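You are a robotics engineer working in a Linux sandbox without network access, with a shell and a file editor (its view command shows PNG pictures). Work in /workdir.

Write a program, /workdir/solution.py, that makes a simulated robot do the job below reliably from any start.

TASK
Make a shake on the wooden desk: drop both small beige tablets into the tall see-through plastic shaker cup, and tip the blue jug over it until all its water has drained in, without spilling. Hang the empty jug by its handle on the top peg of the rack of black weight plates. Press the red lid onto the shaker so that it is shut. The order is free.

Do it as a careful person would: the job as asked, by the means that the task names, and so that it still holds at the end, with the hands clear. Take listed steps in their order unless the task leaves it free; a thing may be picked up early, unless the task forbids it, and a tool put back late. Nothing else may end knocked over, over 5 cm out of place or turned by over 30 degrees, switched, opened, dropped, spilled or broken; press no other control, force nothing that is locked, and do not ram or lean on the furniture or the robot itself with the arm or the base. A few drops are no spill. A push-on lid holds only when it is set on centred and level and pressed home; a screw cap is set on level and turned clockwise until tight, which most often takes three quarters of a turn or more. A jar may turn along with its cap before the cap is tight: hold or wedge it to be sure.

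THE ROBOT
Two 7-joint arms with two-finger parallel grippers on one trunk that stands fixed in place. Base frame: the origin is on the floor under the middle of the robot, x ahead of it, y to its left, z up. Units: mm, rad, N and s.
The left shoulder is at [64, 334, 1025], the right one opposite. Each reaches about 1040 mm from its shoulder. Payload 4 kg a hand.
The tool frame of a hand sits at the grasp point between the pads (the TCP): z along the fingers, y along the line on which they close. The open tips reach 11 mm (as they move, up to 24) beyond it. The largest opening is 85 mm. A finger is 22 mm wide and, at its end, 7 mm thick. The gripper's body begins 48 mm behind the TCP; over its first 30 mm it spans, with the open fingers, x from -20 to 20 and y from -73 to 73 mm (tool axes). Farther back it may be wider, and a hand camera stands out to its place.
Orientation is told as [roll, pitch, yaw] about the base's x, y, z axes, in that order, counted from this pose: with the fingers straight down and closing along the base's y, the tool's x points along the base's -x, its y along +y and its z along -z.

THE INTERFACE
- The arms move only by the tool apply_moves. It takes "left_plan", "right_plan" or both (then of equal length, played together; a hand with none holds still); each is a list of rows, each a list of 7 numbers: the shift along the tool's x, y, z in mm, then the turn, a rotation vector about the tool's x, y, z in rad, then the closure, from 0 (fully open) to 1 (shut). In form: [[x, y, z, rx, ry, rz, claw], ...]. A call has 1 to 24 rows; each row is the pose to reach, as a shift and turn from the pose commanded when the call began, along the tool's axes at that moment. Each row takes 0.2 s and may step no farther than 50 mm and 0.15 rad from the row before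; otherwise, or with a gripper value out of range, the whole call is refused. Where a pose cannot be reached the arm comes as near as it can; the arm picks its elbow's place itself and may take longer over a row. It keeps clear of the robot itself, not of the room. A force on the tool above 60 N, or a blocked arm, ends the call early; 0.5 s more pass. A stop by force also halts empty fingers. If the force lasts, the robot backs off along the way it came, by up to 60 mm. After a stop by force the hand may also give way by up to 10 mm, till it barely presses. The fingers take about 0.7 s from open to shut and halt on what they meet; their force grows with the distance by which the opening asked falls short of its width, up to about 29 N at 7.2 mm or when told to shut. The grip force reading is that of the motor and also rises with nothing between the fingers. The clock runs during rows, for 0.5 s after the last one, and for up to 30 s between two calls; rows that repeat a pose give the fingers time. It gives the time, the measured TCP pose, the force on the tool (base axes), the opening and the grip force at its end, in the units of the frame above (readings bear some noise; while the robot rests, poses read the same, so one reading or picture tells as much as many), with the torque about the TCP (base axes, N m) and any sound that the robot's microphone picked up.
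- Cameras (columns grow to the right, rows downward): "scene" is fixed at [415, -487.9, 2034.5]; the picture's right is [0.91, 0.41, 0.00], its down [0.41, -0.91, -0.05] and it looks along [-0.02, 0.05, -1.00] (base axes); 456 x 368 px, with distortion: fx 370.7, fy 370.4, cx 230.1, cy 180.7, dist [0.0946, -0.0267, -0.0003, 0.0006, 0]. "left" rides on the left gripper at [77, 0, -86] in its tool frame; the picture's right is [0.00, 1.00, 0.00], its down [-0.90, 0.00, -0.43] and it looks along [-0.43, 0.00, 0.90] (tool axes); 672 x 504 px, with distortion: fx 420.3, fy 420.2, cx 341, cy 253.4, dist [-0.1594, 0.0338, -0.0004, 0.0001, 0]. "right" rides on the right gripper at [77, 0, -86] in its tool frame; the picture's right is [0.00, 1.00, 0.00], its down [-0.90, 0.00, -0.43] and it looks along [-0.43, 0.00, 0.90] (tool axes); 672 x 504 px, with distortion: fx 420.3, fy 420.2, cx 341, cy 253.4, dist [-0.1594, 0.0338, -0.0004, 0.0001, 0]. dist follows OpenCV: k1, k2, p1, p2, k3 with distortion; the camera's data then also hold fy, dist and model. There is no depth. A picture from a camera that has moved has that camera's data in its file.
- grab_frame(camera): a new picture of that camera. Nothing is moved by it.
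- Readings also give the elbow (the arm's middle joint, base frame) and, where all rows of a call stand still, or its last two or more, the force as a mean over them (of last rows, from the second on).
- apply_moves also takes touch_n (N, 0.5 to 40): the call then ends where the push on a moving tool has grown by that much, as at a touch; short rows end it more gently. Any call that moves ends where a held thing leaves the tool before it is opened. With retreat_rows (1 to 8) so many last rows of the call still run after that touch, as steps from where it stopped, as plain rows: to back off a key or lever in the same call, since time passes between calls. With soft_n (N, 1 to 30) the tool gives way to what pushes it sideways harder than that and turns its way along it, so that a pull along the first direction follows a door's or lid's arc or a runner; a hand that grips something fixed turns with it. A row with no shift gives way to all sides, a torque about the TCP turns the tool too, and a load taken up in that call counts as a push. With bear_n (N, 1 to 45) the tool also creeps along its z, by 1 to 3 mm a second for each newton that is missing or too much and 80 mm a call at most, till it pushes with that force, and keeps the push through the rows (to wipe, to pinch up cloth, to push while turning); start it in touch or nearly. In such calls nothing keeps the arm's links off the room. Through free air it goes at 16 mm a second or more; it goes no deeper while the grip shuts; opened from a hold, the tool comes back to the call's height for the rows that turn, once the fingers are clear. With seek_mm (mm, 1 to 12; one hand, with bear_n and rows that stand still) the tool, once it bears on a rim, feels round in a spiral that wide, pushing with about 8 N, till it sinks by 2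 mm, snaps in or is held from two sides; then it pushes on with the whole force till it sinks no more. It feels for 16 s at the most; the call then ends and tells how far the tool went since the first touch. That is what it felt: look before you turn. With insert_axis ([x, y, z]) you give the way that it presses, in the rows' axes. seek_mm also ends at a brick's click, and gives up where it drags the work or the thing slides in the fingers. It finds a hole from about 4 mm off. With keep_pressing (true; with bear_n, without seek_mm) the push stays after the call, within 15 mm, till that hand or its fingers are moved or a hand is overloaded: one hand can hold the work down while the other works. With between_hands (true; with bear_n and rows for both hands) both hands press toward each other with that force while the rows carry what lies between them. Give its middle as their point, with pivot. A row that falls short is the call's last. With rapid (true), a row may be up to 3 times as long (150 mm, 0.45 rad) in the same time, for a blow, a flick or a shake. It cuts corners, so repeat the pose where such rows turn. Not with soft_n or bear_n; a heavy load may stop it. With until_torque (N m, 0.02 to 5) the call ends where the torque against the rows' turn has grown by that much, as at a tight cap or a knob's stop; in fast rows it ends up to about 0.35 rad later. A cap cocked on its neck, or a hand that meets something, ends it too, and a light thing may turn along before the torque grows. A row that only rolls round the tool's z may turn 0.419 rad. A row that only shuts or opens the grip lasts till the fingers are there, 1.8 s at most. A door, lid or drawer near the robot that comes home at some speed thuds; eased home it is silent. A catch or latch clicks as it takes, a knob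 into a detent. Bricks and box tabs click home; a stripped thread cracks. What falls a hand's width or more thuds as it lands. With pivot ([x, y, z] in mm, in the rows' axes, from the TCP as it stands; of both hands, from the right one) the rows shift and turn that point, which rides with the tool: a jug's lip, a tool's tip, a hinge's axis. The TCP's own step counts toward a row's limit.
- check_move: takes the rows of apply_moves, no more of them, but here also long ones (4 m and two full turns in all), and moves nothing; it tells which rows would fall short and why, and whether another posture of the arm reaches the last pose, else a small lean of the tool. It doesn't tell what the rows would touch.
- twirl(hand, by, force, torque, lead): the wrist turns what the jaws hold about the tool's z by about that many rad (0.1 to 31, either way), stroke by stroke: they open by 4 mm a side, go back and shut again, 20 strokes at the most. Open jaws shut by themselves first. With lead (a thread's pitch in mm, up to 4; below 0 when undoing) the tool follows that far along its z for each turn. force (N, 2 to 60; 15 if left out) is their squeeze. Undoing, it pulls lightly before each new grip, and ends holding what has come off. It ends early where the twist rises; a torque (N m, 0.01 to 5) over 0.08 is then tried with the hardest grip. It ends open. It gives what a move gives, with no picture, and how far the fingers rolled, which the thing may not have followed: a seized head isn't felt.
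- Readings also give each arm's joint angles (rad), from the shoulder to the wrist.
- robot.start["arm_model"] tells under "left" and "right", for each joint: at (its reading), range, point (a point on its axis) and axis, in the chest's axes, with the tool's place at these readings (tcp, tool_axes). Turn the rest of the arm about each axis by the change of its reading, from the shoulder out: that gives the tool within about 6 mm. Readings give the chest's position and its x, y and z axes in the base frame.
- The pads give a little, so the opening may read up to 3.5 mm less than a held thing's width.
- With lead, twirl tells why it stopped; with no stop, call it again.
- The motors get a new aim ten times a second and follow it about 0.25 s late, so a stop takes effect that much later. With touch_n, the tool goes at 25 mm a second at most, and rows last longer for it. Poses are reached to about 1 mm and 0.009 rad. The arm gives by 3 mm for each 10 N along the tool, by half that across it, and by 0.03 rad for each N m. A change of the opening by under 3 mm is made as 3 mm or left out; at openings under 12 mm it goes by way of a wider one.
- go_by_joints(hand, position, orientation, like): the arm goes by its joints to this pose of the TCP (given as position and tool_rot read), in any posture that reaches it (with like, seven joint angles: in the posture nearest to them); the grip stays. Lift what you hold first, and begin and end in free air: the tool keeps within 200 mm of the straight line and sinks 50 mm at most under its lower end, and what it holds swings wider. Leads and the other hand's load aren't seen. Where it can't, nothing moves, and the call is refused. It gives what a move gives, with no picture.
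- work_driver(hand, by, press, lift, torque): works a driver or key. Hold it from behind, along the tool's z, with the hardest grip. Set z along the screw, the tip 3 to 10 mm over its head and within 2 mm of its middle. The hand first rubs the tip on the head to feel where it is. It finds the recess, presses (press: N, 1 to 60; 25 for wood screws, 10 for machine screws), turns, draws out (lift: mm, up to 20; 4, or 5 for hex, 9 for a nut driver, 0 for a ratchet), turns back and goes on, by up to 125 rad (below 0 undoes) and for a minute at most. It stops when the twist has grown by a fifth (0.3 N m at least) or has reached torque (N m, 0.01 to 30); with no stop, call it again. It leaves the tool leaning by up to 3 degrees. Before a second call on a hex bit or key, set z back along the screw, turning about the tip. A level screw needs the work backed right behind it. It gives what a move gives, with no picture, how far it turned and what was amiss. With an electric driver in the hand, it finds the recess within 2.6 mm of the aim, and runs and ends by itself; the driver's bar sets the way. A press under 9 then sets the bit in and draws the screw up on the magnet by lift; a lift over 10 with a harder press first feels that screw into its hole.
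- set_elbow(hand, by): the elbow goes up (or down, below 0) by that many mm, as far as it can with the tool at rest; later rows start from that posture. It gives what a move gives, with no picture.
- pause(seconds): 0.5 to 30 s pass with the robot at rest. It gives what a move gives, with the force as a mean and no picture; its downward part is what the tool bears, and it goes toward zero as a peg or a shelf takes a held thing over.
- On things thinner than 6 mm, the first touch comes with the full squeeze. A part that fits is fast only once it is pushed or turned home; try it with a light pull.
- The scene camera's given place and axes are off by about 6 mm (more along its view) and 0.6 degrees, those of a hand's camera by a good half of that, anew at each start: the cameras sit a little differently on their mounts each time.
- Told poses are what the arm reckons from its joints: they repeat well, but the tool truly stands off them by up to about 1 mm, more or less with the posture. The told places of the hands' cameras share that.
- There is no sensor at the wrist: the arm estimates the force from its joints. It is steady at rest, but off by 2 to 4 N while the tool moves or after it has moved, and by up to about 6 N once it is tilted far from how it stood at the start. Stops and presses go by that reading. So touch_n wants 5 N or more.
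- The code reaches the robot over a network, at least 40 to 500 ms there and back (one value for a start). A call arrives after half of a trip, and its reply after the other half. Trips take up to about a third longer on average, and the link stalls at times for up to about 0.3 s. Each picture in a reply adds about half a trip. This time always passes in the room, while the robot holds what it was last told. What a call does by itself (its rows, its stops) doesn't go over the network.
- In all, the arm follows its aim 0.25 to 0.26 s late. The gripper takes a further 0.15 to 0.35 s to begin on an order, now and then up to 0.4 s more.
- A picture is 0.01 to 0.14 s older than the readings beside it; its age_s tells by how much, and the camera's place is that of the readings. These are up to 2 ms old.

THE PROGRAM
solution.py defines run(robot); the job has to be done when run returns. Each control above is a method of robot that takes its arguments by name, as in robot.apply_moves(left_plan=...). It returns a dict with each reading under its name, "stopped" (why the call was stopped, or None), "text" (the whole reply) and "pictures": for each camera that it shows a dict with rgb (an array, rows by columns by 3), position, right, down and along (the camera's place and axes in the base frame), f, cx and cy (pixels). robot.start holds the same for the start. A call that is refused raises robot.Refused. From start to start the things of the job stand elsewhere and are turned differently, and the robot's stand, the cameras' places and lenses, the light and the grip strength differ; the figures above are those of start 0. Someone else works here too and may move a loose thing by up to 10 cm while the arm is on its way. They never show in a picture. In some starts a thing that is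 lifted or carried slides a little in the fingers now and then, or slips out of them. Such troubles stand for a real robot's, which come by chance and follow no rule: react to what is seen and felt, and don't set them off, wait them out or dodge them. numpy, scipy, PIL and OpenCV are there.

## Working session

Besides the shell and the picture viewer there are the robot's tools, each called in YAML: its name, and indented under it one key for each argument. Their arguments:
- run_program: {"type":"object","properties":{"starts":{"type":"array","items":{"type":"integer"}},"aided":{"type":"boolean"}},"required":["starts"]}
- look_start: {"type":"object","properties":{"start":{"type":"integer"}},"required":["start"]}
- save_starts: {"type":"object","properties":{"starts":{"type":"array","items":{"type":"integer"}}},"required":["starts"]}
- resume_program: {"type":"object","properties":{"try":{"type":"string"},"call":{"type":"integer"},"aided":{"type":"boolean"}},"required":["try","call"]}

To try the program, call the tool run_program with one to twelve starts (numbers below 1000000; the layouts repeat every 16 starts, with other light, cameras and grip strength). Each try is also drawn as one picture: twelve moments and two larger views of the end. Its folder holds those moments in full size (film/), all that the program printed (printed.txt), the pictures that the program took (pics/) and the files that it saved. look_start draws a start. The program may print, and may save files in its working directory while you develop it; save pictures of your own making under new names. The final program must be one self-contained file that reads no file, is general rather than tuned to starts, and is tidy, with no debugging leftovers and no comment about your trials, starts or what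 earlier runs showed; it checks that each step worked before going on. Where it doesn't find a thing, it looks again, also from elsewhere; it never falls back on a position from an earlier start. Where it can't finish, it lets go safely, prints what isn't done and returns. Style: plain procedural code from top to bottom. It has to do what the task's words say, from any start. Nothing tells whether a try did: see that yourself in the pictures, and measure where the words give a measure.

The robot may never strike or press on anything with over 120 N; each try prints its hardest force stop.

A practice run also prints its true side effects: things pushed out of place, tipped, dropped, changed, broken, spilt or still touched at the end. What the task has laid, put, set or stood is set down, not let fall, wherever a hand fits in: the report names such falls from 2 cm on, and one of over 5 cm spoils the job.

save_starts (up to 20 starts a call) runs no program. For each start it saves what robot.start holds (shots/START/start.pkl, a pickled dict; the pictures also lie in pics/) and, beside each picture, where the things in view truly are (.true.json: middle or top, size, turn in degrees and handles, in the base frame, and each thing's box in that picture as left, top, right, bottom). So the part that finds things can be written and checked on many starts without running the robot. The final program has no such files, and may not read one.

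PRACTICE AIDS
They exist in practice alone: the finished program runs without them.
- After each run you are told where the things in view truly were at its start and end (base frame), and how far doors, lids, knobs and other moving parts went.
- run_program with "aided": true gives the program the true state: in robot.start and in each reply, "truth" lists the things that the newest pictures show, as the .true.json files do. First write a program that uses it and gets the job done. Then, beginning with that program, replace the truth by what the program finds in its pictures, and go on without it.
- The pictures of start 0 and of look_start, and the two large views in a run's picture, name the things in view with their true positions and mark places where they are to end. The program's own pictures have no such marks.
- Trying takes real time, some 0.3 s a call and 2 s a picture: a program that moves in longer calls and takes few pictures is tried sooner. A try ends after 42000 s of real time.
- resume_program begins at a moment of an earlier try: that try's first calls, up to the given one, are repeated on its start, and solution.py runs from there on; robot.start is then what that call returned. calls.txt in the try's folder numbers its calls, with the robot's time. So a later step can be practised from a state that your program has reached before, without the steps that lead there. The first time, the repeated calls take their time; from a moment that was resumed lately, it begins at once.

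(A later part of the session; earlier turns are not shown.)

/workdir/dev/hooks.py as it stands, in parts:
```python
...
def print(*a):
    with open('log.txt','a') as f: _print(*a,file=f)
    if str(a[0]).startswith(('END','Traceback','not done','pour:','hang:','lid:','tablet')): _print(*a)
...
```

```bash
cd /workdir && cat dev/src/h_ways.py dev/src/e_move.py
```

```text
# ---------------------------------------------------------------- the ways of each step

BACK_OFF = shift(0, 0, -85)
# For each kind of thing: its width in the fingers, their opening on the way to it, and the opening to ask
# for a grip. The tablets bear only a light one, yet it has to lie clearly under their width: a small
# remainder the jaws would make up with their full force.
WIDTHS = {"jug": (66, 85, 0), "lid": (31, 52, 0), "tablet": (30, 50, 26.4)}
# The jug's tilt, its lip's distance from the shaker's axis, and the lip's height over the rim.
POUR_STAGES = np.array([(0, 65, 112), (12, 32, 96), (25, 15, 75), (38, 12, 62), (49, 12, 45), (60, 12, 30),
                        (75, 12, 20), (95, 10, 15), (110, 8, 14), (122, 6, 14)])
OVER_CUP = CUP_HEIGHT + np.array([12, 40])    # heights at which the jug's foot may pass over the shaker
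DRAINING_TILT = 108
WIDEST_SWING = 240 * DEG
HANG_TILT = 64 * DEG


def jug_grips(sides, leans):
    """Grips from above, and their costs. The fingertips reach down the jug's shoulder, near to its centre
    of weight, so that it does not swing. The wrist leans toward a side, counted from the handle; where
    handle or spout then come near a finger's links, the grip is a little higher."""
    side, lean = grid(np.array(sides) * DEG, np.array(leans) * DEG)
    askew = np.abs(np.sin(side) * np.sin(lean))
    usable = (askew < 0.44) & ((lean < 50 * DEG) | (np.cos(side) < 0))
    grips = shift(0, 0, 71 + 30 * np.maximum(askew - 0.2, 0)) @ leaning(side, lean)
    return grips[usable], (1.2 * np.sin(side) ** 2 + 3 * askew ** 2 + 0.5 * lean ** 2)[usable]


ASKEW = np.array([-40, -30, -15, 0, 15, 30, 40])
POUR_GRIPS = jug_grips(ASKEW, [15, 30, 45])
HANG_GRIPS = jug_grips(np.arange(156, 205, 12), [-15, 0, 15, 30, 45, 60])    # more askew, a finger meets the peg
CARRY_GRIPS = jug_grips(np.concatenate([ASKEW, 180 + ASKEW]), [0, 15, 30, 45, 60])


def low_grips(floor, leans):
    """Grips from all sides on something round, with the fingertips just over a floor, and their leans.
    With a lean below zero the camera is underneath."""
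    side, lean = grid(np.arange(0, 360, 10) * DEG, np.array(leans) * DEG)
    slant = np.abs(lean)
    height = floor + 11 * (np.cos(slant) + np.sin(slant)) - 1.4 * np.sin(2 * slant)
    return shift(0, 0, height) @ leaning(side, lean) @ shift(0, 0, -12), lean


def pick_way(name, poses, grips, back=BACK_OFF):
    """From the pose where the camera has a last look to the grip."""
    return ([poses @ grips @ back, poses @ grips],
            [leg(85, without=[name]), leg(WIDTHS[kind_of(name)][1], without=[name], touching=["desk"])])


def laden(name, *touching):
    return leg(WIDTHS[kind_of(name)][0], name, touching=touching)


def level(pose):
    """A pose set upright."""
    return shift(*np.moveaxis(spot(pose), -1, 0)) @ turn("z", heading(pose))


def carry_keys(start, swing, goal, height):
    """The upright jug's poses: up or down to a height over the desk, then to above the goal while it
    turns by a swing."""
    first, last = (level(raised(pose, DESK_HEIGHT + height - spot(pose)[..., 2])) for pose in (start, goal))
    halfway = shift(*np.moveaxis((spot(first) + spot(last)) / 2, -1, 0)) @ turn("z", heading(start) + swing / 2)
    return [first, halfway, last]


def pouring(bearing, tilt):
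    """The jug's pose over the shaker, with its handle toward a bearing."""
    out, height = (np.interp(tilt, POUR_STAGES[:, 0], POUR_STAGES[:, k]) for k in (1, 2))
    return (shift(*spot(WORLD["cup"])) @ turn("z", bearing) @ shift(out, 0, CUP_HEIGHT + height)
            @ turn("y", -tilt * DEG) @ shift(*-JUG_LIP))


def pour_way(jug, grips, swing, height):
    """From the upright jug to the end of pouring. The jug first halts where the camera sees the shaker
    past it: the farther out, the more the hand leans."""
    keys = [pouring(heading(jug) + swing, tilt) for tilt in POUR_STAGES[:, 0]]
    halt = keys[0] @ shift(3 * np.maximum(np.arccos(-grips[..., 2, 2]) / DEG - 25, 0), 0, 0)
    legs = [laden("jug", "desk", "cup", *TABLETS), laden("jug"), laden("jug")] + [laden("jug", "cup")] * len(keys)
    return [key @ grips for key in carry_keys(jug, swing, halt, height) + [halt] + keys[1:]], legs


def pour_plans(jugs, widest, wanted=1):
    """Ways to take up the jug from one of these poses and empty it, with a swing between the two."""
    grips, costs = POUR_GRIPS
    g, bearing = grid(range(len(grips)), np.arange(0, 360, 15) * DEG)
    tipping = best_ways([pouring(bearing, tilt) @ grips[g] for tilt in POUR_STAGES[:, 0]],
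                        [laden("jug", "cup")] * len(POUR_STAGES), grips[g], costs[g], wanted=200 // len(jugs) + 10)
    tipping = least_costs(tipping, range(len(g)), len(g))
    j, t, extra, height = grid(range(len(jugs)), np.flatnonzero(np.isfinite(np.minimum(*tipping.values()))),
                               [-1, 0, 1], OVER_CUP)
    swing = wrap(bearing[t] - heading(jugs[j])) + 2 * np.pi * extra
    j, t, swing, height = (values[np.abs(swing) <= widest] for values in (j, t, swing, height))
    pick, pick_legs = pick_way("jug", jugs[j], grips[g[t]])
    way, legs = pour_way(jugs[j], grips[g[t]], swing, height)
    plans = best_ways(pick + way, pick_legs + legs, grips[g[t]],
                      {hand: costs[g[t]] + 0.3 * tipping[hand][t] for hand in HANDS}, wanted=wanted)
    return [dict(plan, stand=j[plan["index"]]) for plan in plans]


def hanging(side, tilt, skew, depth):
    """The jug's pose with its handle's hole on the peg's axis and its mouth to one side."""
    return (WORLD["rack"] @ shift(depth, 0, 0) @ turn("z", side * np.pi / 2 + skew) @ turn("y", -tilt)
            @ shift(*-JUG_HOLE))


def hang_choices():
    """Attitudes and depths in which the jug may go onto the peg, and their costs."""
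    either_way = np.array([-1, 0, 1]) * DEG
    side, tilt, skew, depth = grid([-1, 1], HANG_TILT + 12 * either_way, 10 * either_way, [28, 42])
    return np.stack([side, tilt, skew, depth], 1), np.abs(tilt - HANG_TILT) * 4 + np.abs(skew) * 8 + (depth < 30)


def hang_way(grips, choices):
    """Onto the peg, and the open hand's way back from the hanging jug."""
    side, tilt, skew, depth = choices.T
    hung = hanging(side, tilt, skew, depth) @ grips
    way = [hanging(side, tilt, skew, -45) @ grips, hung, raised(hung, -5), raised(hung, -5) @ BACK_OFF]
    return way, [laden("jug"), laden("jug", "peg"), laden("jug", "peg"), leg(85, without=["jug"])]


def hang_plans(jugs, wanted=1):
    """Ways to take up the jug from one of these poses with a grip by which it can be hung up. The
    camera is then on the handle's side, and sees both the handle and the peg."""
    grips, costs = HANG_GRIPS
    if "hang costs" not in STATE:
        choices, choice_costs = hang_choices()
        g, c = grid(range(len(grips)), range(len(choices)))
        plans = best_ways(*hang_way(grips[g], choices[c]), grips[g], costs[g] + choice_costs[c], wanted=300)
        STATE["hang costs"] = least_costs(plans, g, len(grips))
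    j, g = grid(range(len(jugs)), range(len(grips)))
    way, legs = pick_way("jug", jugs[j], grips[g])
    plans = best_ways(way + [raised(way[1], 60)], legs + [laden("jug", "desk", *TABLETS)], grips[g],
                      {hand: STATE["hang costs"][hand][g] for hand in HANDS}, wanted=wanted)
    return [dict(plan, stand=j[plan["index"]]) for plan in plans]


def free_places(name):
    """Poses on the desk where a thing has room."""
    x, y, angle = grid(np.arange(-600, -120, 40), np.arange(-55, -240, -35), np.arange(0, 360, 20) * DEG)
    poses, balls = WORLD["desk"] @ shift(x, y, 0) @ turn("z", angle), LOAD_BALLS[kind_of(name)]
    return poses[gap(carried(poses, balls[:, :3]), balls[:, 3], solids([name, "desk"])) > 22]


def inset(poses):
    """How far behind the desk's front edge these poses lie."""
    return -spot(inverse(WORLD["desk"]) @ poses)[..., 1]


def nearby_places(name, grip, load):
    """Poses to set a load down in after a mishap, and their costs. Where the arm reaches no upright one,
    the load may be set on the edge of its foot, from where it rocks upright."""
    places = np.array([on_desk(WORLD[name]), *free_places(name)])
    costs = apart(places, load) / 100 + np.abs(wrap(heading(places) - heading(load)))
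    costs += penalty(inset(places), 30, 65)
    slants = [pose_of((0, 0, 25 * abs(angle)), angle * grip[:3, 1]) for angle in np.array([0, 7, -7]) * DEG]
    return np.concatenate([places @ slant for slant in slants]), np.concatenate([costs, costs + 12, costs + 12])


def rated_stands(stands, plans_for):
    """The cost of the jug's next step from each pose on the desk. Where that step is not possible, a pose
    counts as a poor stop on the way to the best one."""
    plans = plans_for(stands) if len(stands) else []
    best = stands[plans[0]["stand"]] if plans else WORLD["cup"]
    costs = 20 + 3 * np.abs(wrap(heading(stands) - heading(best))) + apart(stands, best) / 100
    for plan in reversed(plans):
        costs[plan["stand"]] = plan["cost"]
    return costs


def standing_way(name, grips, places):
    """Down onto the desk, and the open hand's way back."""
    down = places @ grips
    return ([raised(down, 35), down, down @ BACK_OFF],
            [laden(name), laden(name, "desk"), leg(WIDTHS[kind_of(name)][1], without=[name], touching=["desk"])])


def shift_plans(stands, stand_costs):
    """Ways to take up the jug and carry it, upright, to a better stand."""
    jug, (grips, costs) = WORLD["jug"], CARRY_GRIPS
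    picks = least_costs(best_ways(*pick_way("jug", jug, grips), grips, costs, wanted=20), range(len(grips)), len(grips))
    for most in (40, 200, len(stands)):
        g, height, s, extra = grid(np.flatnonzero(np.isfinite(np.minimum(*picks.values()))), [35, CUP_HEIGHT + 25],
                                   np.argsort(stand_costs)[:most], [-1, 0, 1])
        swing = wrap(heading(stands[s]) - heading(jug)) + 2 * np.pi * extra
        g, height, s, swing = (values[np.abs(swing) <= WIDEST_SWING] for values in (g, height, s, swing))
        (pick, pick_legs), (down, down_legs) = pick_way("jug", jug, grips[g]), standing_way("jug", grips[g], stands[s])
        way = pick + [key @ grips[g] for key in carry_keys(jug, swing, stands[s], height)] + down
        legs = pick_legs + [laden("jug", "desk", "cup", *TABLETS), laden("jug"), laden("jug")] + down_legs
        plans = best_ways(way, legs, grips[g],
                          {hand: 0.5 * picks[hand][g] + stand_costs[s] + height / 100 for hand in HANDS})
        if plans:
            break
    return plans


def sighting(tools):
    """Poses, turned like these, from which the camera sees the shaker's whole rim past a small load."""
    to_rim = spot(raised(WORLD["cup"], CUP_HEIGHT)) - spot(tools)
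    return shift(*np.moveaxis(to_rim, -1, 0)) @ tools @ shift(-51, 0, -118)


def drop_way(grip):
    """A tablet's way down to just over the shaker's mouth, in any pose of the hand."""
    side, lean, height = grid(np.arange(0, 360, 15) * DEG, np.arange(0, 61, 15) * DEG, [14, 24, 34])
    middle = carried(inverse(grip), [(0, 0, TABLET_HEIGHT / 2)])[0]
    over = shift(*spot(WORLD["cup"])) @ shift(0, 0, CUP_HEIGHT + height) @ leaning(side, lean) @ shift(*-middle)
    return [sighting(over), raised(over, 25), over], [leg(50)] * 3, lean ** 2 + height / 20


def tablet_plans(name):
    """Ways to take up a tablet with a hand that also reaches over the shaker. At the end of its reach the
    hand comes from less far back."""
    grips, lean = low_grips(2.5, np.arange(-40, 71, 5))
    way, legs, costs = drop_way(grips[0])
    drops = least_costs(best_ways(way, legs, costs=costs), np.zeros(len(costs), int), 1)
    g, back = grid(range(len(grips)), [85, 45])
    costs = lean[g] ** 2 + (lean[g] < 0) + 4 * (back < 85)
    return best_ways(*pick_way(name, WORLD[name], grips[g], shift(0, 0, -back)), grips[g],
                     {hand: costs + drops[hand] for hand in HANDS})


def closing_way(grips, angle):
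    """The lid's way down onto the shaker, and the open hand's way back."""
    seated = raised(WORLD["cup"], CUP_HEIGHT) @ turn("z", angle) @ grips
    way = [sighting(seated), raised(seated, 30), raised(seated, -8), raised(seated, 50)]
    return way, [laden("lid"), laden("lid"), leg(31, without=["lid", "cup"]), leg(52, without=["lid", "cup"])]


def lid_plans():
    leans = [0, 12, 25, 40]
    grips, lean = low_grips(LID_HEIGHT + 1.5, leans)
    group = np.arange(len(grips)) % len(leans)
    closing = least_costs(best_ways(*closing_way(grips, 0), grips, 8 * lean, wanted=len(grips)), group, len(leans))
    way, legs = pick_way("lid", WORLD["lid"], grips)
    return best_ways(way + [raised(way[1], 80)], legs + [laden("lid", "desk", *TABLETS)], grips,
                     {hand: closing[hand][group] for hand in HANDS})


# ---------------------------------------------------------------- moving

GENTLY = 15.0, 0.07    # the shift and the turn of a row while water is carried


def tool_now(hand):
    reading = STATE["reading"]
    pose = shift(*reading[hand + "_position"])
    pose[:3, :3] = Rotation.from_euler("xyz", reading[hand + "_tool_rot"]).as_matrix()
    return pose @ DOWN


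def opening_now(hand):
    return STATE["reading"][hand + "_opening"]


def note(reading, hand, aim):
    """Keep a reply, and the pose that the hand is now commanded to."""
    STATE["reading"] = reading
    STATE["heard"] += "".join(line for line in reading["text"].splitlines() if line.startswith("heard"))
    miss = inverse(aim) @ tool_now(hand)
    arrived = not reading["stopped"] and np.linalg.norm(spot(miss)) < 4 and np.linalg.norm(rotvec_of(miss)) < 0.04
    STATE["aim"][hand] = aim if arrived else tool_now(hand)
    return arrived


def send(robot, hand, poses, **options):
    """One call with a row for each pose. Tells whether the last one was reached."""
    change = inverse(STATE["aim"][hand]) @ poses
    closure = np.full((len(poses), 1), STATE["closure"][hand])
    rows = np.hstack([spot(change), rotvec_of(change), closure]).round(5).tolist()
    return note(robot.apply_moves(**{hand + "_plan": rows}, **options), hand, poses[-1])


def finely(first, keys, step, swing):
    """Closely spaced poses from a first one through key poses."""
    fine = [first]
    for key in keys:
        fine += list(between(fine[-1], key, step / 8, swing / 8))
    return np.array(fine)


def glide(robot, hand, keys, step=25.0, swing=0.08, **options):
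    """Straight stretches through key poses, each call eased in and out. Tells whether it got there."""
    fine = finely(STATE["aim"][hand], keys, step, swing)
    for part in np.array_split(np.arange(1, len(fine)), int(np.ceil((len(fine) - 1) / 160))):
        count = int(np.ceil(len(part) / 8)) + 3
        pace = np.minimum(np.minimum(np.arange(count) + 1, count - np.arange(count)), 3)
        rows = part[0] - 1 + np.round(np.cumsum(pace) / pace.sum() * len(part)).astype(int)
        if not send(robot, hand, fine[rows], **options):
            return False
    return True


def move(robot, hand, keys, step=25.0, swing=0.08, **options):
    """A glide that has to get there. Where it is stopped, the hand comes back a little the way it went."""
    trail = finely(STATE["aim"][hand], keys, step, swing)
    if glide(robot, hand, keys, step, swing, **options):
        return
    reason = STATE["reading"]["stopped"] or "out of reach"
    if "left the tool" not in reason:
        here = np.argmin(np.linalg.norm((trail - tool_now(hand)) * [300, 300, 300, 1], axis=(1, 2)))
        glide(robot, hand, trail[here::-8][:5], step, swing)
    raise Trouble(f"the {hand} hand stopped short: {reason}")


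def fingers(robot, hand, opening):
    STATE["closure"][hand] = float(np.clip(1 - opening / 85, 0, 1))
    send(robot, hand, np.array([STATE["aim"][hand]] * 2))


def present_leg(hand):
    """The hand's opening and load as they are now, and its grip."""
    name, grip = STATE["held"].get(hand, (None, np.eye(4)))
    return leg(max(opening_now(hand), 20), name), grip


def route(hand, goal):
    """Postures that lead clear of everything from the present one to the goal: the shortest chain through
    free postures drawn at random. Where long links are blocked, short ones are favoured."""
    stretch, grip = present_leg(hand)
    other, chance = joints_now(other_of(hand)), STATE["chance"]
    anchors = np.array([joints_now(hand), goal, rest_posture(hand)])

    def room(joints):
        tool = forward(hand, joints)[0]
        return np.minimum(hand_gap(hand, tool, grip, stretch), arm_gap(hand, joints, stretch, other))

    for margin, spread, power in ((35, 0.35, 1), (25, 0.7, 2), (20, 1.0, 2), (15, 0.7, 2), (10, 1.0, 2)):
        nodes = chance.dirichlet([0.4, 0.4, 0.2], 1500) @ anchors
        nodes += chance.normal(0, spread, nodes.shape) * chance.random((len(nodes), 1))
        nodes = nodes[joint_slack(hand, nodes) > 0.1]
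        nodes = np.vstack([anchors[:2], nodes[room(nodes) > margin][:400]])
        allowed, changes = np.minimum(room(nodes) - 2, margin), np.abs(nodes[:, None] - nodes)
        lengths, checked = (changes.max(-1) + 0.3 * np.linalg.norm(changes, axis=-1)) ** power + 0.4, set()
        for _ in range(100 * power):
            before, chain = dijkstra(lengths, indices=0, return_predecessors=True)[1], [1]
            if before[1] < 0:
                break
            while chain[0] != 0:
                chain.insert(0, before[chain[0]])
            fresh = [pair for pair in zip(chain, chain[1:]) if pair not in checked]
            if not fresh:
                return nodes[chain[1:]]
            checked.update(fresh)
            for i, j in fresh:
                span = changes[i, j].max()
                share = np.linspace(0, 1, int(span / 0.03) + 3)
                needed = np.minimum(allowed[i] + 80 * span * share, allowed[j] + 80 * span * (1 - share))
                if (room(nodes[i] + share[:, None] * (nodes[j] - nodes[i])) < np.minimum(needed, margin)).any():
                    lengths[i, j] = lengths[j, i] = 0
                    lengths[[i, j]] *= 1.15
                    lengths[:, [i, j]] *= 1.15
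    raise Trouble(f"no free route for the {hand} arm")


def hop(robot, hand, joints):
    tool = forward(hand, joints)[0]
    angles = Rotation.from_matrix((tool @ DOWN)[:3, :3]).as_euler("xyz")
    reading = robot.go_by_joints(hand=hand, position=spot(tool).tolist(), orientation=angles.tolist(),
                                 like=joints.tolist())
    if not note(reading, hand, tool):
        raise Trouble(f"the {hand} arm stopped on its way: {reading['stopped']}")


def travel(robot, hand, goal):
    """Go to a posture through free air, in hops so short that the arm keeps to the route. Where a hop is
    refused shortly before the goal, the hand feels its way there in rows."""
    for tries in range(4):
        remaining = np.abs(goal - joints_now(hand)).max()
        nodes = route(hand, goal) if remaining > 0.01 else []
        if tries and len(nodes) == 1 and remaining < 0.7:
            move(robot, hand, forward(hand, np.linspace(joints_now(hand), goal, 6))[0], 8, 0.04, touch_n=15)
            return
        try:
            for node in nodes:
                first = joints_now(hand)
                count = int(np.abs((node - first) * [1, 1, 1, 1, 0.8, 1, 0.3]).max() * (1 + tries)) + 1
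                for k in range(1, count + 1):
                    hop(robot, hand, first + (node - first) * k / count)
            return
        except robot.Refused:
            continue
    raise Trouble(f"the {hand} arm found no way")


def rest(robot, hand):
    if not resting(hand):
        travel(robot, hand, rest_posture(hand))


def begin(robot, plan):
    """Bring the other arm to rest and this one, with open fingers, to the start of a planned way."""
    rest(robot, other_of(plan["hand"]))
    travel(robot, plan["hand"], plan["posture"])
    if opening_now(plan["hand"]) < 84:
        fingers(robot, plan["hand"], 85)


def bring(robot, hand, way, legs, costs, aim):
    """Carry a load to the start of the best of some ways: up, across and down to it where the arm can
    follow that, else by the joints. A jug with water in it never goes by the joints; it may lean a
    little on the way instead."""
    stretch, grip = present_leg(hand)
    here, full = STATE["aim"][hand], stretch["load"] == "jug" and "pour" not in STATE["done"]
    rise = spot(way[0])[..., 2] - spot(here)[2]
    for lean in np.array([0, 10, -10, 20, -20] if full else [0]) * DEG:
        across = [raised(here, np.maximum(rise, 0)), raised(way[0], np.clip(-rise, 0, CUP_HEIGHT)) @ turn("y", lean)]
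        straight = best_ways(across + way, [stretch] * 3 + legs[1:], grip, costs, [hand], True)
        if straight:
            break
    free = [] if full else best_ways(way, legs, grip, costs, [hand])
    if free and not (straight and straight[0]["cost"] < free[0]["cost"] + 2.5):
        travel(robot, hand, free[0]["posture"])
        return free[0]
    plan = first_of(straight, aim)
    move(robot, hand, plan["way"][:3], *(GENTLY if full else ()))
    return dict(plan, way=plan["way"][2:])


def withdraw(robot, hand, rise=100):
    """Back away along the fingers and upward, as far as that is free."""
    back, up = grid([0, 45, 90], np.linspace(0, rise, 3))
    stretch, grip = present_leg(hand)
    goals = raised(STATE["aim"][hand] @ shift(0, 0, -back), up)
    for plan in best_ways([goals], [stretch], grip, (190 - back - up) / 30, [hand], True):
        glide(robot, hand, plan["way"], 15)
```

run_program:
  starts: [125,126,127,128,129,130,131,132,133,134]
  aided: false

```text
start 125: the program ran to its end; ended at 387 s after 204 calls; force stops 0; side effects: none; picture: runs/036_start125/film.png
truly, at the start (base frame, mm): whey tablet middle [695.0, -175.0, 788.0], turned 155.0 degrees; shaker top [659.0, -289.0, 788.0], turned -22.0 degrees; whey tablet middle [983.0, 35.0, 788.0], turned 80.0 degrees; milk jug middle [825.0, -150.0, 830.0], turned -6.0 degrees; shaker cup middle [659.0, -289.0, 855.0], turned -22.0 degrees; plate tree top peg top [463.0, 364.0, 1132.0], turned -45.0 degrees; weight plate middle [493.0, 394.0, 1117.0], turned -45.0 degrees; weight plate middle [511.0, 412.0, 1117.0], turned -45.0 degrees
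truly, at the end (base frame, mm): whey tablet middle [662.0, -297.0, 812.0], turned 159.0 degrees; whey tablet middle [661.0, -287.0, 796.0], turned 43.0 degrees; milk jug middle [440.0, 341.0, 1081.0], turned 125.0 degrees; shaker cup middle [660.0, -287.0, 855.0], turned -21.0 degrees; plate tree top peg top [463.0, 364.0, 1132.0], turned -45.0 degrees; weight plate middle [493.0, 394.0, 1117.0], turned -45.0 degrees; weight plate middle [511.0, 412.0, 1117.0], turned -45.0 degrees; primer can button middle [290.0, -644.0, 933.0], slid to -0.0 (shut 0.0, open 4.0); weight plate middle [487.0, 387.0, 897.0], turned -45.0 degrees; primer can middle [290.0, -644.0, 851.0], turned 45.0 degrees; weight plate middle [509.0, 410.0, 897.0], turned -45.0 degrees; brush glass middle [403.0, -516.0, 822.0], turned 45.0 degrees; paint pot lid middle [410.0, -651.0, 819.0], turned -135.0 degrees; paint pot lid middle [375.0, -686.0, 819.0], turned -135.0 degrees
truly, parts that move: primer can button slides from 0 (shut) to 4 (open) mm: -0 at the start, -0 to -0 on the way, -0 at the end; spray booth lamp switch slides from 0 (shut) to 16 (open) mm: 0 at the start, 0 to 0 on the way, 0 at the end; spray booth fan switch slides from 0 (shut) to 16 (open) mm: 0 at the start, 0 to 0 on the way, 0 at the end; coin counter zero button slides from 0 (shut) to 2 (open) mm: -0 at the start, -0 to -0 on the way, -0 at the end; card shredder power switch slides from 0 (shut) to 16 (open) mm: 0 at the start, 0 to 0 on the way, 0 at the end

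start 126: the program ran to its end; ended at 356 s after 184 calls; force stops 0; side effects: none; picture: runs/036_start126/film.png
truly, at the start (base frame, mm): whey tablet middle [783.0, -273.0, 788.0], turned -177.0 degrees; shaker top [679.0, -324.0, 788.0], turned 76.0 degrees; whey tablet middle [850.0, -94.0, 788.0], turned -82.0 degrees; milk jug middle [837.0, -220.0, 830.0], turned 137.0 degrees; shaker cup middle [679.0, -324.0, 855.0], turned 76.0 degrees; plate tree top peg top [499.0, 329.0, 1132.0], turned -45.0 degrees; weight plate middle [528.0, 358.0, 1117.0], turned -45.0 degrees; weight plate middle [547.0, 377.0, 1117.0], turned -45.0 degrees; weight plate middle [522.0, 352.0, 897.0], turned -45.0 degrees
truly, at the end (base frame, mm): whey tablet middle [683.0, -338.0, 812.0], turned 122.0 degrees; shaker top [681.0, -324.0, 788.0], turned 76.0 degrees; whey tablet middle [682.0, -325.0, 796.0], turned -114.0 degrees; milk jug middle [473.0, 303.0, 1081.0], turned 125.0 degrees; shaker cup middle [681.0, -324.0, 855.0], turned 76.0 degrees; plate tree top peg top [499.0, 329.0, 1132.0], turned -45.0 degrees; weight plate middle [528.0, 358.0, 1117.0], turned -45.0 degrees; weight plate middle [547.0, 377.0, 1117.0], turned -45.0 degrees; primer can button middle [325.0, -679.0, 933.0], slid to -0.0 (shut 0.0, open 4.0); weight plate middle [522.0, 352.0, 897.0], turned -45.0 degrees; primer can middle [325.0, -679.0, 851.0], turned 45.0 degrees; weight plate middle [545.0, 375.0, 897.0], turned -45.0 degrees; brush glass middle [438.0, -552.0, 822.0], turned 45.0 degrees
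truly, parts that move: primer can button slides from 0 (shut) to 4 (open) mm: -0 at the start, -0 to -0 on the way, -0 at the end; spray booth lamp switch slides from 0 (shut) to 16 (open) mm: 0 at the start, 0 to 0 on the way, 0 at the end; spray booth fan switch slides from 0 (shut) to 16 (open) mm: 0 at the start, 0 to 0 on the way, 0 at the end; coin counter zero button slides from 0 (shut) to 2 (open) mm: -0 at the start, -0 to -0 on the way, -0 at the end
pour: the jug has slid in the fingers

start 127: the program ran to its end; ended at 307 s after 156 calls; force stops 0; side effects: none; picture: runs/036_start127/film.png
truly, at the start (base frame, mm): whey tablet middle [338.0, -671.0, 788.0], turned -39.0 degrees; shaker top [222.0, -660.0, 788.0], turned -86.0 degrees; whey tablet middle [577.0, -642.0, 788.0], turned 78.0 degrees; milk jug middle [423.0, -611.0, 830.0], turned 73.0 degrees; shaker cup middle [222.0, -660.0, 855.0], turned -86.0 degrees; plate tree top peg top [585.0, -20.0, 1132.0], turned -90.0 degrees; weight plate middle [627.0, -20.0, 1117.0], turned -90.0 degrees; weight plate middle [653.0, -20.0, 1117.0], turned -90.0 degrees; weight plate middle [618.0, -20.0, 897.0], turned -90.0 degrees; coin counter lid middle [100.0, -910.0, 905.0], turned 172.0 degrees; weight plate middle [650.0, -20.0, 897.0], turned -90.0 degrees; two pence coin middle [112.0, -643.0, 785.0], turned -150.0 degrees; fifty pence coin middle [124.0, -610.0, 785.0], turned 0.0 degrees; coin dish middle [100.0, -620.0, 787.0], turned 0.0 degrees; ten pence coin middle [77.0, -632.0, 785.0], turned 140.0 degrees; pound coin middle [89.0, -596.0, 785.0], turned 70.0 degrees
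truly, at the end (base frame, mm): shaker top [222.0, -662.0, 788.0], turned -86.0 degrees; milk jug middle [551.0, -20.0, 1081.0], turned 90.0 degrees; shaker cup middle [222.0, -662.0, 855.0], turned -86.0 degrees; plate tree top peg top [585.0, -20.0, 1132.0], turned -90.0 degrees; shaker lid middle [222.0, -662.0, 947.0], turned -90.0 degrees; fifty pence coin middle [124.0, -610.0, 785.0], turned 0.0 degrees; pound coin middle [89.0, -596.0, 785.0], turned 70.0 degrees; coin dish middle [100.0, -620.0, 787.0], turned 0.0 degrees; two pence coin middle [112.0, -643.0, 785.0], turned -150.0 degrees; ten pence coin middle [77.0, -632.0, 785.0], turned 140.0 degrees
truly, parts that move: spray booth lamp switch slides from 0 (shut) to 16 (open) mm: 0 at the start, 0 to 0 on the way, 0 at the end; spray booth fan switch slides from 0 (shut) to 16 (open) mm: 0 at the start, 0 to 0 on the way, 0 at the end; coin counter zero button slides from 0 (shut) to 2 (open) mm: -0 at the start, -0 to -0 on the way, -0 at the end

start 128: the program ran to its end; ended at 324 s after 154 calls; force stops 0; side effects: none; picture: runs/036_start128/film.png
truly, at the start (base frame, mm): whey tablet middle [417.0, -690.0, 788.0], turned 100.0 degrees; shaker top [317.0, -692.0, 788.0], turned 148.0 degrees; whey tablet middle [685.0, -702.0, 788.0], turned 35.0 degrees; milk jug middle [516.0, -723.0, 830.0], turned 141.0 degrees; shaker cup middle [317.0, -692.0, 855.0], turned 148.0 degrees; plate tree top peg top [635.0, -120.0, 1132.0], turned -90.0 degrees; weight plate middle [677.0, -120.0, 1117.0], turned -90.0 degrees; weight plate middle [703.0, -120.0, 1117.0], turned -90.0 degrees; weight plate middle [668.0, -120.0, 897.0], turned -90.0 degrees
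truly, at the end (base frame, mm): milk jug middle [602.0, -120.0, 1081.0], turned 90.0 degrees; shaker cup middle [318.0, -692.0, 855.0], turned 148.0 degrees; plate tree top peg top [635.0, -120.0, 1132.0], turned -90.0 degrees; shaker lid middle [318.0, -692.0, 947.0], turned -15.0 degrees
truly, parts that move: spray booth lamp switch slides from 0 (shut) to 16 (open) mm: 0 at the start, 0 to 0 on the way, 0 at the end; spray booth fan switch slides from 0 (shut) to 16 (open) mm: 0 at the start, 0 to 0 on the way, 0 at the end; coin counter zero button slides from 0 (shut) to 2 (open) mm: -0 at the start, -0 to -0 on the way, -0 at the end; card shredder power switch slides from 0 (shut) to 16 (open) mm: 0 at the start, 0 to 0 on the way, 0 at the end

start 129: the program ran to its end; ended at 342 s after 163 calls; force stops 0; side effects: none; picture: runs/036_start129/film.png
truly, at the start (base frame, mm): whey tablet middle [438.0, -699.0, 788.0], turned -12.0 degrees; shaker top [335.0, -644.0, 788.0], turned 0.0 degrees; whey tablet middle [757.0, -698.0, 788.0], turned 74.0 degrees; milk jug middle [534.0, -697.0, 830.0], turned -71.0 degrees; shaker cup middle [335.0, -644.0, 855.0], turned 0.0 degrees; plate tree top peg top [635.0, -70.0, 1132.0], turned -90.0 degrees; weight plate middle [677.0, -70.0, 1117.0], turned -90.0 degrees; weight plate middle [703.0, -70.0, 1117.0], turned -90.0 degrees; weight plate middle [668.0, -70.0, 897.0], turned -90.0 degrees; weight plate middle [700.0, -70.0, 897.0], turned -90.0 degrees
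truly, at the end (base frame, mm): milk jug middle [602.0, -70.0, 1081.0], turned 90.0 degrees; shaker cup middle [335.0, -644.0, 855.0], turned 0.0 degrees; plate tree top peg top [635.0, -70.0, 1132.0], turned -90.0 degrees; shaker lid middle [335.0, -644.0, 947.0], turned -15.0 degrees; pound coin middle [139.0, -646.0, 785.0], turned 70.0 degrees; fifty pence coin middle [174.0, -660.0, 785.0], turned 0.0 degrees; coin dish middle [150.0, -670.0, 787.0], turned 0.0 degrees; ten pence coin middle [127.0, -682.0, 785.0], turned 140.0 degrees
truly, parts that move: spray booth lamp switch slides from 0 (shut) to 16 (open) mm: 0 at the start, 0 to 0 on the way, 0 at the end; spray booth fan switch slides from 0 (shut) to 16 (open) mm: 0 at the start, 0 to 0 on the way, 0 at the end; coin counter zero button slides from 0 (shut) to 2 (open) mm: -0 at the start, -0 to -0 on the way, -0 at the end; primer can button slides from 0 (shut) to 4 (open) mm: -0 at the start, -0 to -0 on the way, -0 at the end

start 130: the program ran to its end; ended at 414 s after 170 calls; force stops 0; side effects: none; picture: runs/036_start130/film.png
truly, at the start (base frame, mm): whey tablet middle [351.0, -668.0, 788.0], turned 46.0 degrees; shaker top [241.0, -709.0, 788.0], turned 167.0 degrees; whey tablet middle [625.0, -737.0, 788.0], turned -77.0 degrees; milk jug middle [427.0, -682.0, 830.0], turned -95.0 degrees; shaker cup middle [241.0, -709.0, 855.0], turned 167.0 degrees; plate tree top peg top [585.0, -120.0, 1132.0], turned -90.0 degrees; weight plate middle [627.0, -120.0, 1117.0], turned -90.0 degrees; weight plate middle [653.0, -120.0, 1117.0], turned -90.0 degrees; weight plate middle [618.0, -120.0, 897.0], turned -90.0 degrees; weight plate middle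 [650.0, -120.0, 897.0], turned -90.0 degrees
truly, at the end (base frame, mm): whey tablet middle [244.0, -722.0, 812.0], turned -8.0 degrees; shaker top [242.0, -709.0, 788.0], turned 167.0 degrees; whey tablet middle [243.0, -713.0, 796.0], turned -156.0 degrees; milk jug middle [553.0, -120.0, 1081.0], turned 90.0 degrees; shaker cup middle [242.0, -709.0, 855.0], turned 167.0 degrees; plate tree top peg top [585.0, -120.0, 1132.0], turned -90.0 degrees; shaker lid middle [242.0, -709.0, 947.0], turned -30.0 degrees
truly, parts that move: spray booth lamp switch slides from 0 (shut) to 16 (open) mm: 0 at the start, 0 to 0 on the way, 0 at the end; spray booth fan switch slides from 0 (shut) to 16 (open) mm: 0 at the start, 0 to 0 on the way, 0 at the end; coin counter zero button slides from 0 (shut) to 2 (open) mm: -0 at the start, -0 to -0 on the way, -0 at the end

start 131: the program ran to its end; ended at 328 s after 160 calls; force stops 0; side effects: none; picture: runs/036_start131/film.png
truly, at the start (base frame, mm): whey tablet middle [365.0, -723.0, 788.0], turned 64.0 degrees; shaker top [219.0, -648.0, 788.0], turned -67.0 degrees; whey tablet middle [567.0, -738.0, 788.0], turned -144.0 degrees; milk jug middle [462.0, -668.0, 830.0], turned 121.0 degrees; shaker cup middle [219.0, -648.0, 855.0], turned -67.0 degrees; plate tree top peg top [585.0, -70.0, 1132.0], turned -90.0 degrees; weight plate middle [627.0, -70.0, 1117.0], turned -90.0 degrees; weight plate middle [653.0, -70.0, 1117.0], turned -90.0 degrees; weight plate middle [618.0, -70.0, 897.0], turned -90.0 degrees; weight plate middle [650.0, -70.0, 897.0], turned -90.0 degrees
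truly, at the end (base frame, mm): whey tablet middle [205.0, -655.0, 812.0], turned 74.0 degrees; milk jug middle [551.0, -70.0, 1081.0], turned 91.0 degrees; shaker cup middle [218.0, -650.0, 855.0], turned -68.0 degrees; plate tree top peg top [585.0, -70.0, 1132.0], turned -90.0 degrees; shaker lid middle [218.0, -650.0, 947.0], turned -105.0 degrees; fifty pence coin middle [124.0, -660.0, 785.0], turned 0.0 degrees; pound coin middle [89.0, -646.0, 785.0], turned 70.0 degrees
truly, parts that move: spray booth lamp switch slides from 0 (shut) to 16 (open) mm: 0 at the start, 0 to 0 on the way, 0 at the end; spray booth fan switch slides from 0 (shut) to 16 (open) mm: 0 at the start, 0 to 0 on the way, 0 at the end; coin counter zero button slides from 0 (shut) to 2 (open) mm: -0 at the start, -0 to -0 on the way, -0 at the end

start 132: the program ran to its end; ended at 337 s after 163 calls; force stops 0; side effects: none; picture: runs/036_start132/film.png
truly, at the start (base frame, mm): whey tablet middle [710.0, -284.0, 788.0], turned 179.0 degrees; shaker top [600.0, -314.0, 788.0], turned 30.0 degrees; whey tablet middle [975.0, 20.0, 788.0], turned 166.0 degrees; milk jug middle [782.0, -190.0, 830.0], turned -112.0 degrees; shaker cup middle [600.0, -314.0, 855.0], turned 30.0 degrees; plate tree top peg top [428.0, 329.0, 1132.0], turned -45.0 degrees; weight plate middle [458.0, 358.0, 1117.0], turned -45.0 degrees; weight plate middle [476.0, 377.0, 1117.0], turned -45.0 degrees; weight plate middle [451.0, 352.0, 897.0], turned -45.0 degrees; weight plate middle [474.0, 375.0, 897.0], turned -45.0 degrees
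truly, at the end (base frame, mm): whey tablet middle [599.0, -328.0, 812.0], turned 106.0 degrees; shaker top [600.0, -313.0, 788.0], turned 30.0 degrees; whey tablet middle [598.0, -310.0, 796.0], turned 123.0 degrees; milk jug middle [405.0, 305.0, 1081.0], turned 125.0 degrees; shaker cup middle [600.0, -313.0, 855.0], turned 30.0 degrees; plate tree top peg top [428.0, 329.0, 1132.0], turned -45.0 degrees; weight plate middle [458.0, 358.0, 1117.0], turned -45.0 degrees; weight plate middle [476.0, 377.0, 1117.0], turned -45.0 degrees; primer can button middle [254.0, -679.0, 933.0], slid to -0.0 (shut 0.0, open 4.0); weight plate middle [451.0, 352.0, 897.0], turned -45.0 degrees; weight plate middle [474.0, 375.0, 897.0], turned -45.0 degrees; brush glass middle [368.0, -552.0, 822.0], turned 45.0 degrees; primer can middle [254.0, -679.0, 851.0], turned 45.0 degrees; pound coin middle [485.0, -429.0, 785.0], turned 115.0 degrees; shaker lid middle [600.0, -313.0, 947.0], turned 45.0 degrees
truly, parts that move: primer can button slides from 0 (shut) to 4 (open) mm: -0 at the start, -0 to -0 on the way, -0 at the end; spray booth lamp switch slides from 0 (shut) to 16 (open) mm: 0 at the start, 0 to 0 on the way, 0 at the end; spray booth fan switch slides from 0 (shut) to 16 (open) mm: 0 at the start, 0 to 0 on the way, 0 at the end; coin counter zero button slides from 0 (shut) to 2 (open) mm: -0 at the start, -0 to -0 on the way, -0 at the end
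pour: the jug has slid in the fingers

start 133: the program ran to its end; ended at 367 s after 176 calls; force stops 0; side effects: none; picture: runs/036_start133/film.png
truly, at the start (base frame, mm): whey tablet middle [846.0, -142.0, 788.0], turned 21.0 degrees; shaker top [754.0, -236.0, 788.0], turned -154.0 degrees; whey tablet middle [918.0, -98.0, 788.0], turned 126.0 degrees; milk jug middle [788.0, -97.0, 830.0], turned -138.0 degrees; shaker cup middle [754.0, -236.0, 855.0], turned -154.0 degrees; plate tree top peg top [463.0, 364.0, 1132.0], turned -45.0 degrees; weight plate middle [493.0, 394.0, 1117.0], turned -45.0 degrees; weight plate middle [511.0, 412.0, 1117.0], turned -45.0 degrees; weight plate middle [487.0, 387.0, 897.0], turned -45.0 degrees
truly, at the end (base frame, mm): whey tablet middle [761.0, -249.0, 805.0], turned 32.0 degrees; shaker top [754.0, -235.0, 788.0], turned -154.0 degrees; whey tablet middle [746.0, -222.0, 796.0], turned 53.0 degrees; milk jug middle [440.0, 340.0, 1081.0], turned 134.0 degrees; shaker cup middle [754.0, -235.0, 855.0], turned -154.0 degrees; plate tree top peg top [463.0, 364.0, 1132.0], turned -45.0 degrees; weight plate middle [493.0, 394.0, 1117.0], turned -45.0 degrees; weight plate middle [511.0, 412.0, 1117.0], turned -45.0 degrees; primer can button middle [290.0, -644.0, 933.0], slid to -0.0 (shut 0.0, open 4.0); weight plate middle [487.0, 387.0, 897.0], turned -45.0 degrees; primer can middle [290.0, -644.0, 851.0], turned 45.0 degrees; weight plate middle [509.0, 410.0, 897.0], turned -45.0 degrees; brush glass middle [403.0, -516.0, 822.0], turned 45.0 degrees; paint pot lid middle [410.0, -651.0, 819.0], turned -135.0 degrees; paint pot lid middle [375.0, -686.0, 819.0],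 turned -135.0 degrees
truly, parts that move: spray booth lamp switch slides from 0 (shut) to 16 (open) mm: 0 at the start, 0 to 0 on the way, 0 at the end; spray booth fan switch slides from 0 (shut) to 16 (open) mm: 0 at the start, 0 to 0 on the way, 0 at the end; coin counter zero button slides from 0 (shut) to 2 (open) mm: -0 at the start, -0 to -0 on the way, -0 at the end; primer can button slides from 0 (shut) to 4 (open) mm: -0 at the start, -0 to -0 on the way, -0 at the end

start 134: the program ran to its end; ended at 375 s after 187 calls; force stops 0; side effects: none; picture: runs/036_start134/film.png
truly, at the start (base frame, mm): whey tablet middle [733.0, -296.0, 788.0], turned 81.0 degrees; shaker top [677.0, -233.0, 788.0], turned -61.0 degrees; whey tablet middle [984.0, -67.0, 788.0], turned -167.0 degrees; milk jug middle [836.0, -143.0, 830.0], turned 47.0 degrees; shaker cup middle [677.0, -233.0, 855.0], turned -61.0 degrees; plate tree top peg top [499.0, 399.0, 1132.0], turned -45.0 degrees; primer can button middle [325.0, -608.0, 933.0], slid to -0.0 (shut 0.0, open 4.0); primer can middle [325.0, -608.0, 851.0], turned 45.0 degrees; weight plate middle [528.0, 429.0, 1117.0], turned -45.0 degrees; paint pot lid middle [375.0, -686.0, 819.0], turned -135.0 degrees; paint pot lid middle [339.0, -721.0, 819.0], turned -135.0 degrees; weight plate middle [547.0, 447.0, 1117.0], turned -45.0 degrees; paint pot lid middle [410.0, -651.0, 819.0], turned -135.0 degrees; sanding block middle [226.0, -693.0, 795.0], turned 45.0 degrees; paint pot lid middle [445.0, -615.0, 819.0], turned -135.0 degrees; paint pot middle [375.0, -686.0, 796.0], turned -135.0 degrees
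truly, at the end (base frame, mm): whey tablet middle [688.0, -250.0, 803.0], turned 33.0 degrees; shaker top [678.0, -234.0, 788.0], turned -61.0 degrees; whey tablet middle [668.0, -229.0, 796.0], turned 158.0 degrees; milk jug middle [474.0, 375.0, 1081.0], turned 136.0 degrees; shaker cup middle [678.0, -234.0, 855.0], turned -61.0 degrees; plate tree top peg top [499.0, 399.0, 1132.0], turned -45.0 degrees; primer can button middle [325.0, -608.0, 933.0], slid to -0.0 (shut 0.0, open 4.0); weight plate middle [528.0, 429.0, 1117.0], turned -45.0 degrees; weight plate middle [547.0, 447.0, 1117.0], turned -45.0 degrees; primer can middle [325.0, -608.0, 851.0], turned 45.0 degrees; weight plate middle [522.0, 423.0, 897.0], turned -45.0 degrees; brush glass middle [438.0, -481.0, 822.0], turned 45.0 degrees; weight plate middle [545.0, 445.0, 897.0], turned -45.0 degrees; sanding block middle [226.0, -693.0, 795.0], turned 45.0 degrees; paint pot lid middle [445.0, -615.0, 819.0], turned -135.0 degrees; paint pot lid middle [410.0, -651.0, 819.0], turned -135.0 degrees
truly, parts that move: primer can button slides from 0 (shut) to 4 (open) mm: -0 at the start, -0 to -0 on the way, -0 at the end; spray booth lamp switch slides from 0 (shut) to 16 (open) mm: 0 at the start, 0 to 0 on the way, 0 at the end; spray booth fan switch slides from 0 (shut) to 16 (open) mm: 0 at the start, 0 to 0 on the way, 0 at the end; coin counter zero button slides from 0 (shut) to 2 (open) mm: -0 at the start, -0 to -0 on the way, -0 at the end
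```

```bash
cd /workdir; ls runs/036_start125 runs/036_start125/film; for s in 125 126 127 128 129 130 131 132 133 134; do echo "== $s: $(cat runs/036_start$s/printed.txt | head -5)"; ls runs/036_start$s/pics | grep png | wc -l; done; head -20 runs/036_start125/calls.txt; python3 -c "
from PIL import Image; print(Image.open('runs/036_start125/film.png').size)"
```

```text
runs/036_start125:
calls.txt
film
film.png
pics
printed.txt
solution.py

runs/036_start125/film:
00_0s.png
01_22s.png
02_49s.png
03_70s.png
04_92s.png
05_119s.png
06_142s.png
07_186s.png
08_224s.png
09_265s.png
10_332s.png
11_387s.png
== 125: 
68
== 126: pour: the jug has slid in the fingers
65
== 127: 
55
== 128: 
55
== 129: 
55
== 130: 
59
== 131: 
56
== 132: pour: the jug has slid in the fingers
57
== 133: 
60
== 134: 
66
1 7.1 s go_by_joints
2 10.6 s go_by_joints
3 14.1 s go_by_joints
4 16.4 s go_by_joints
5 16.6 s grab_frame
6 22.3 s go_by_joints
7 22.4 s grab_frame
8 25.2 s go_by_joints
9 25.3 s grab_frame
10 30.4 s go_by_joints
11 34.0 s go_by_joints
12 35.5 s go_by_joints
13 35.6 s grab_frame
14 38.8 s apply_moves
15 41.7 s apply_moves
16 41.9 s grab_frame
17 44.3 s apply_moves
18 44.4 s grab_frame
19 46.2 s apply_moves
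20 48.8 s apply_moves
(1280, 1000)
```

View /workdir/runs/036_start125/film.png

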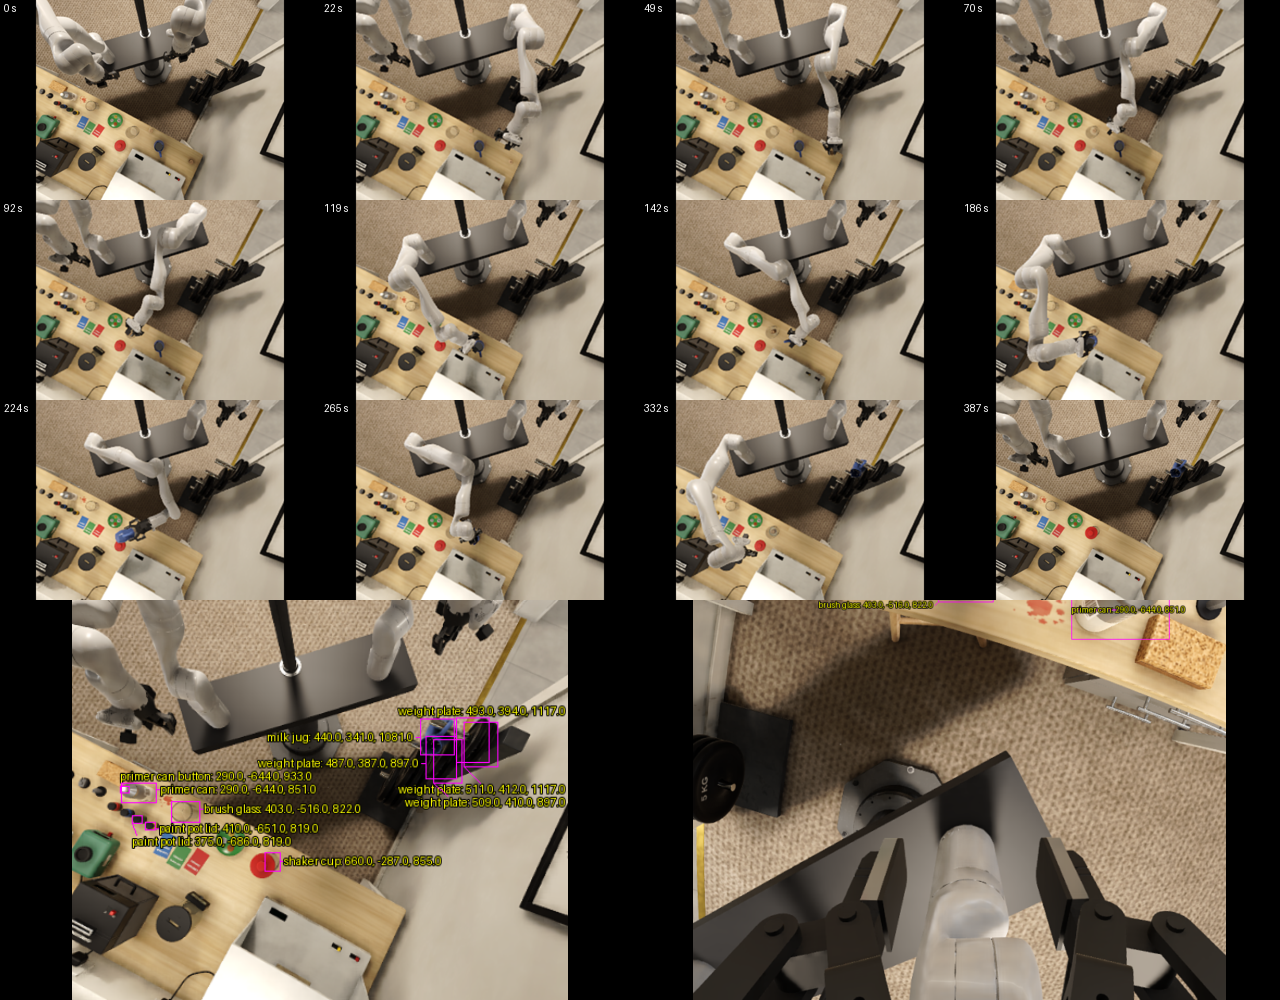

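```bash
cd /workdir && cat > dev/ends.py <<'EOF'
import sys,glob
from PIL import Image,ImageDraw
runs=sys.argv[1:]
W,H=336,252
sheet=Image.new('RGB',(W*4,H*((len(runs)+1)//2)))
for i,r in enumerate(runs):
    ps=sorted(p for p in glob.glob(r+'/pics/*.png'))
    for k,p in enumerate((ps[-4],ps[-1])):
        im=Image.open(p).convert('RGB').resize((W,H)); ImageDraw.Draw(im).text((3,3),r.split('_')[-1]+' '+p.split('/')[-1],fill=(255,255,0))
        sheet.paste(im,((i%2*2+k)*W,i//2*H))
sheet.save('/tmp/a.png')
EOF
python3 dev/ends.py runs/036_start1{25,26,27,28,29,30,31,32,33,34}; ls runs/036_start125/pics | tail -12
```

```text
215_right.json
215_right.png
218_right.json
218_right.png
223_right.json
223_right.png
224_right.json
224_right.png
226_right.json
226_right.png
234_right.json
234_right.png
```

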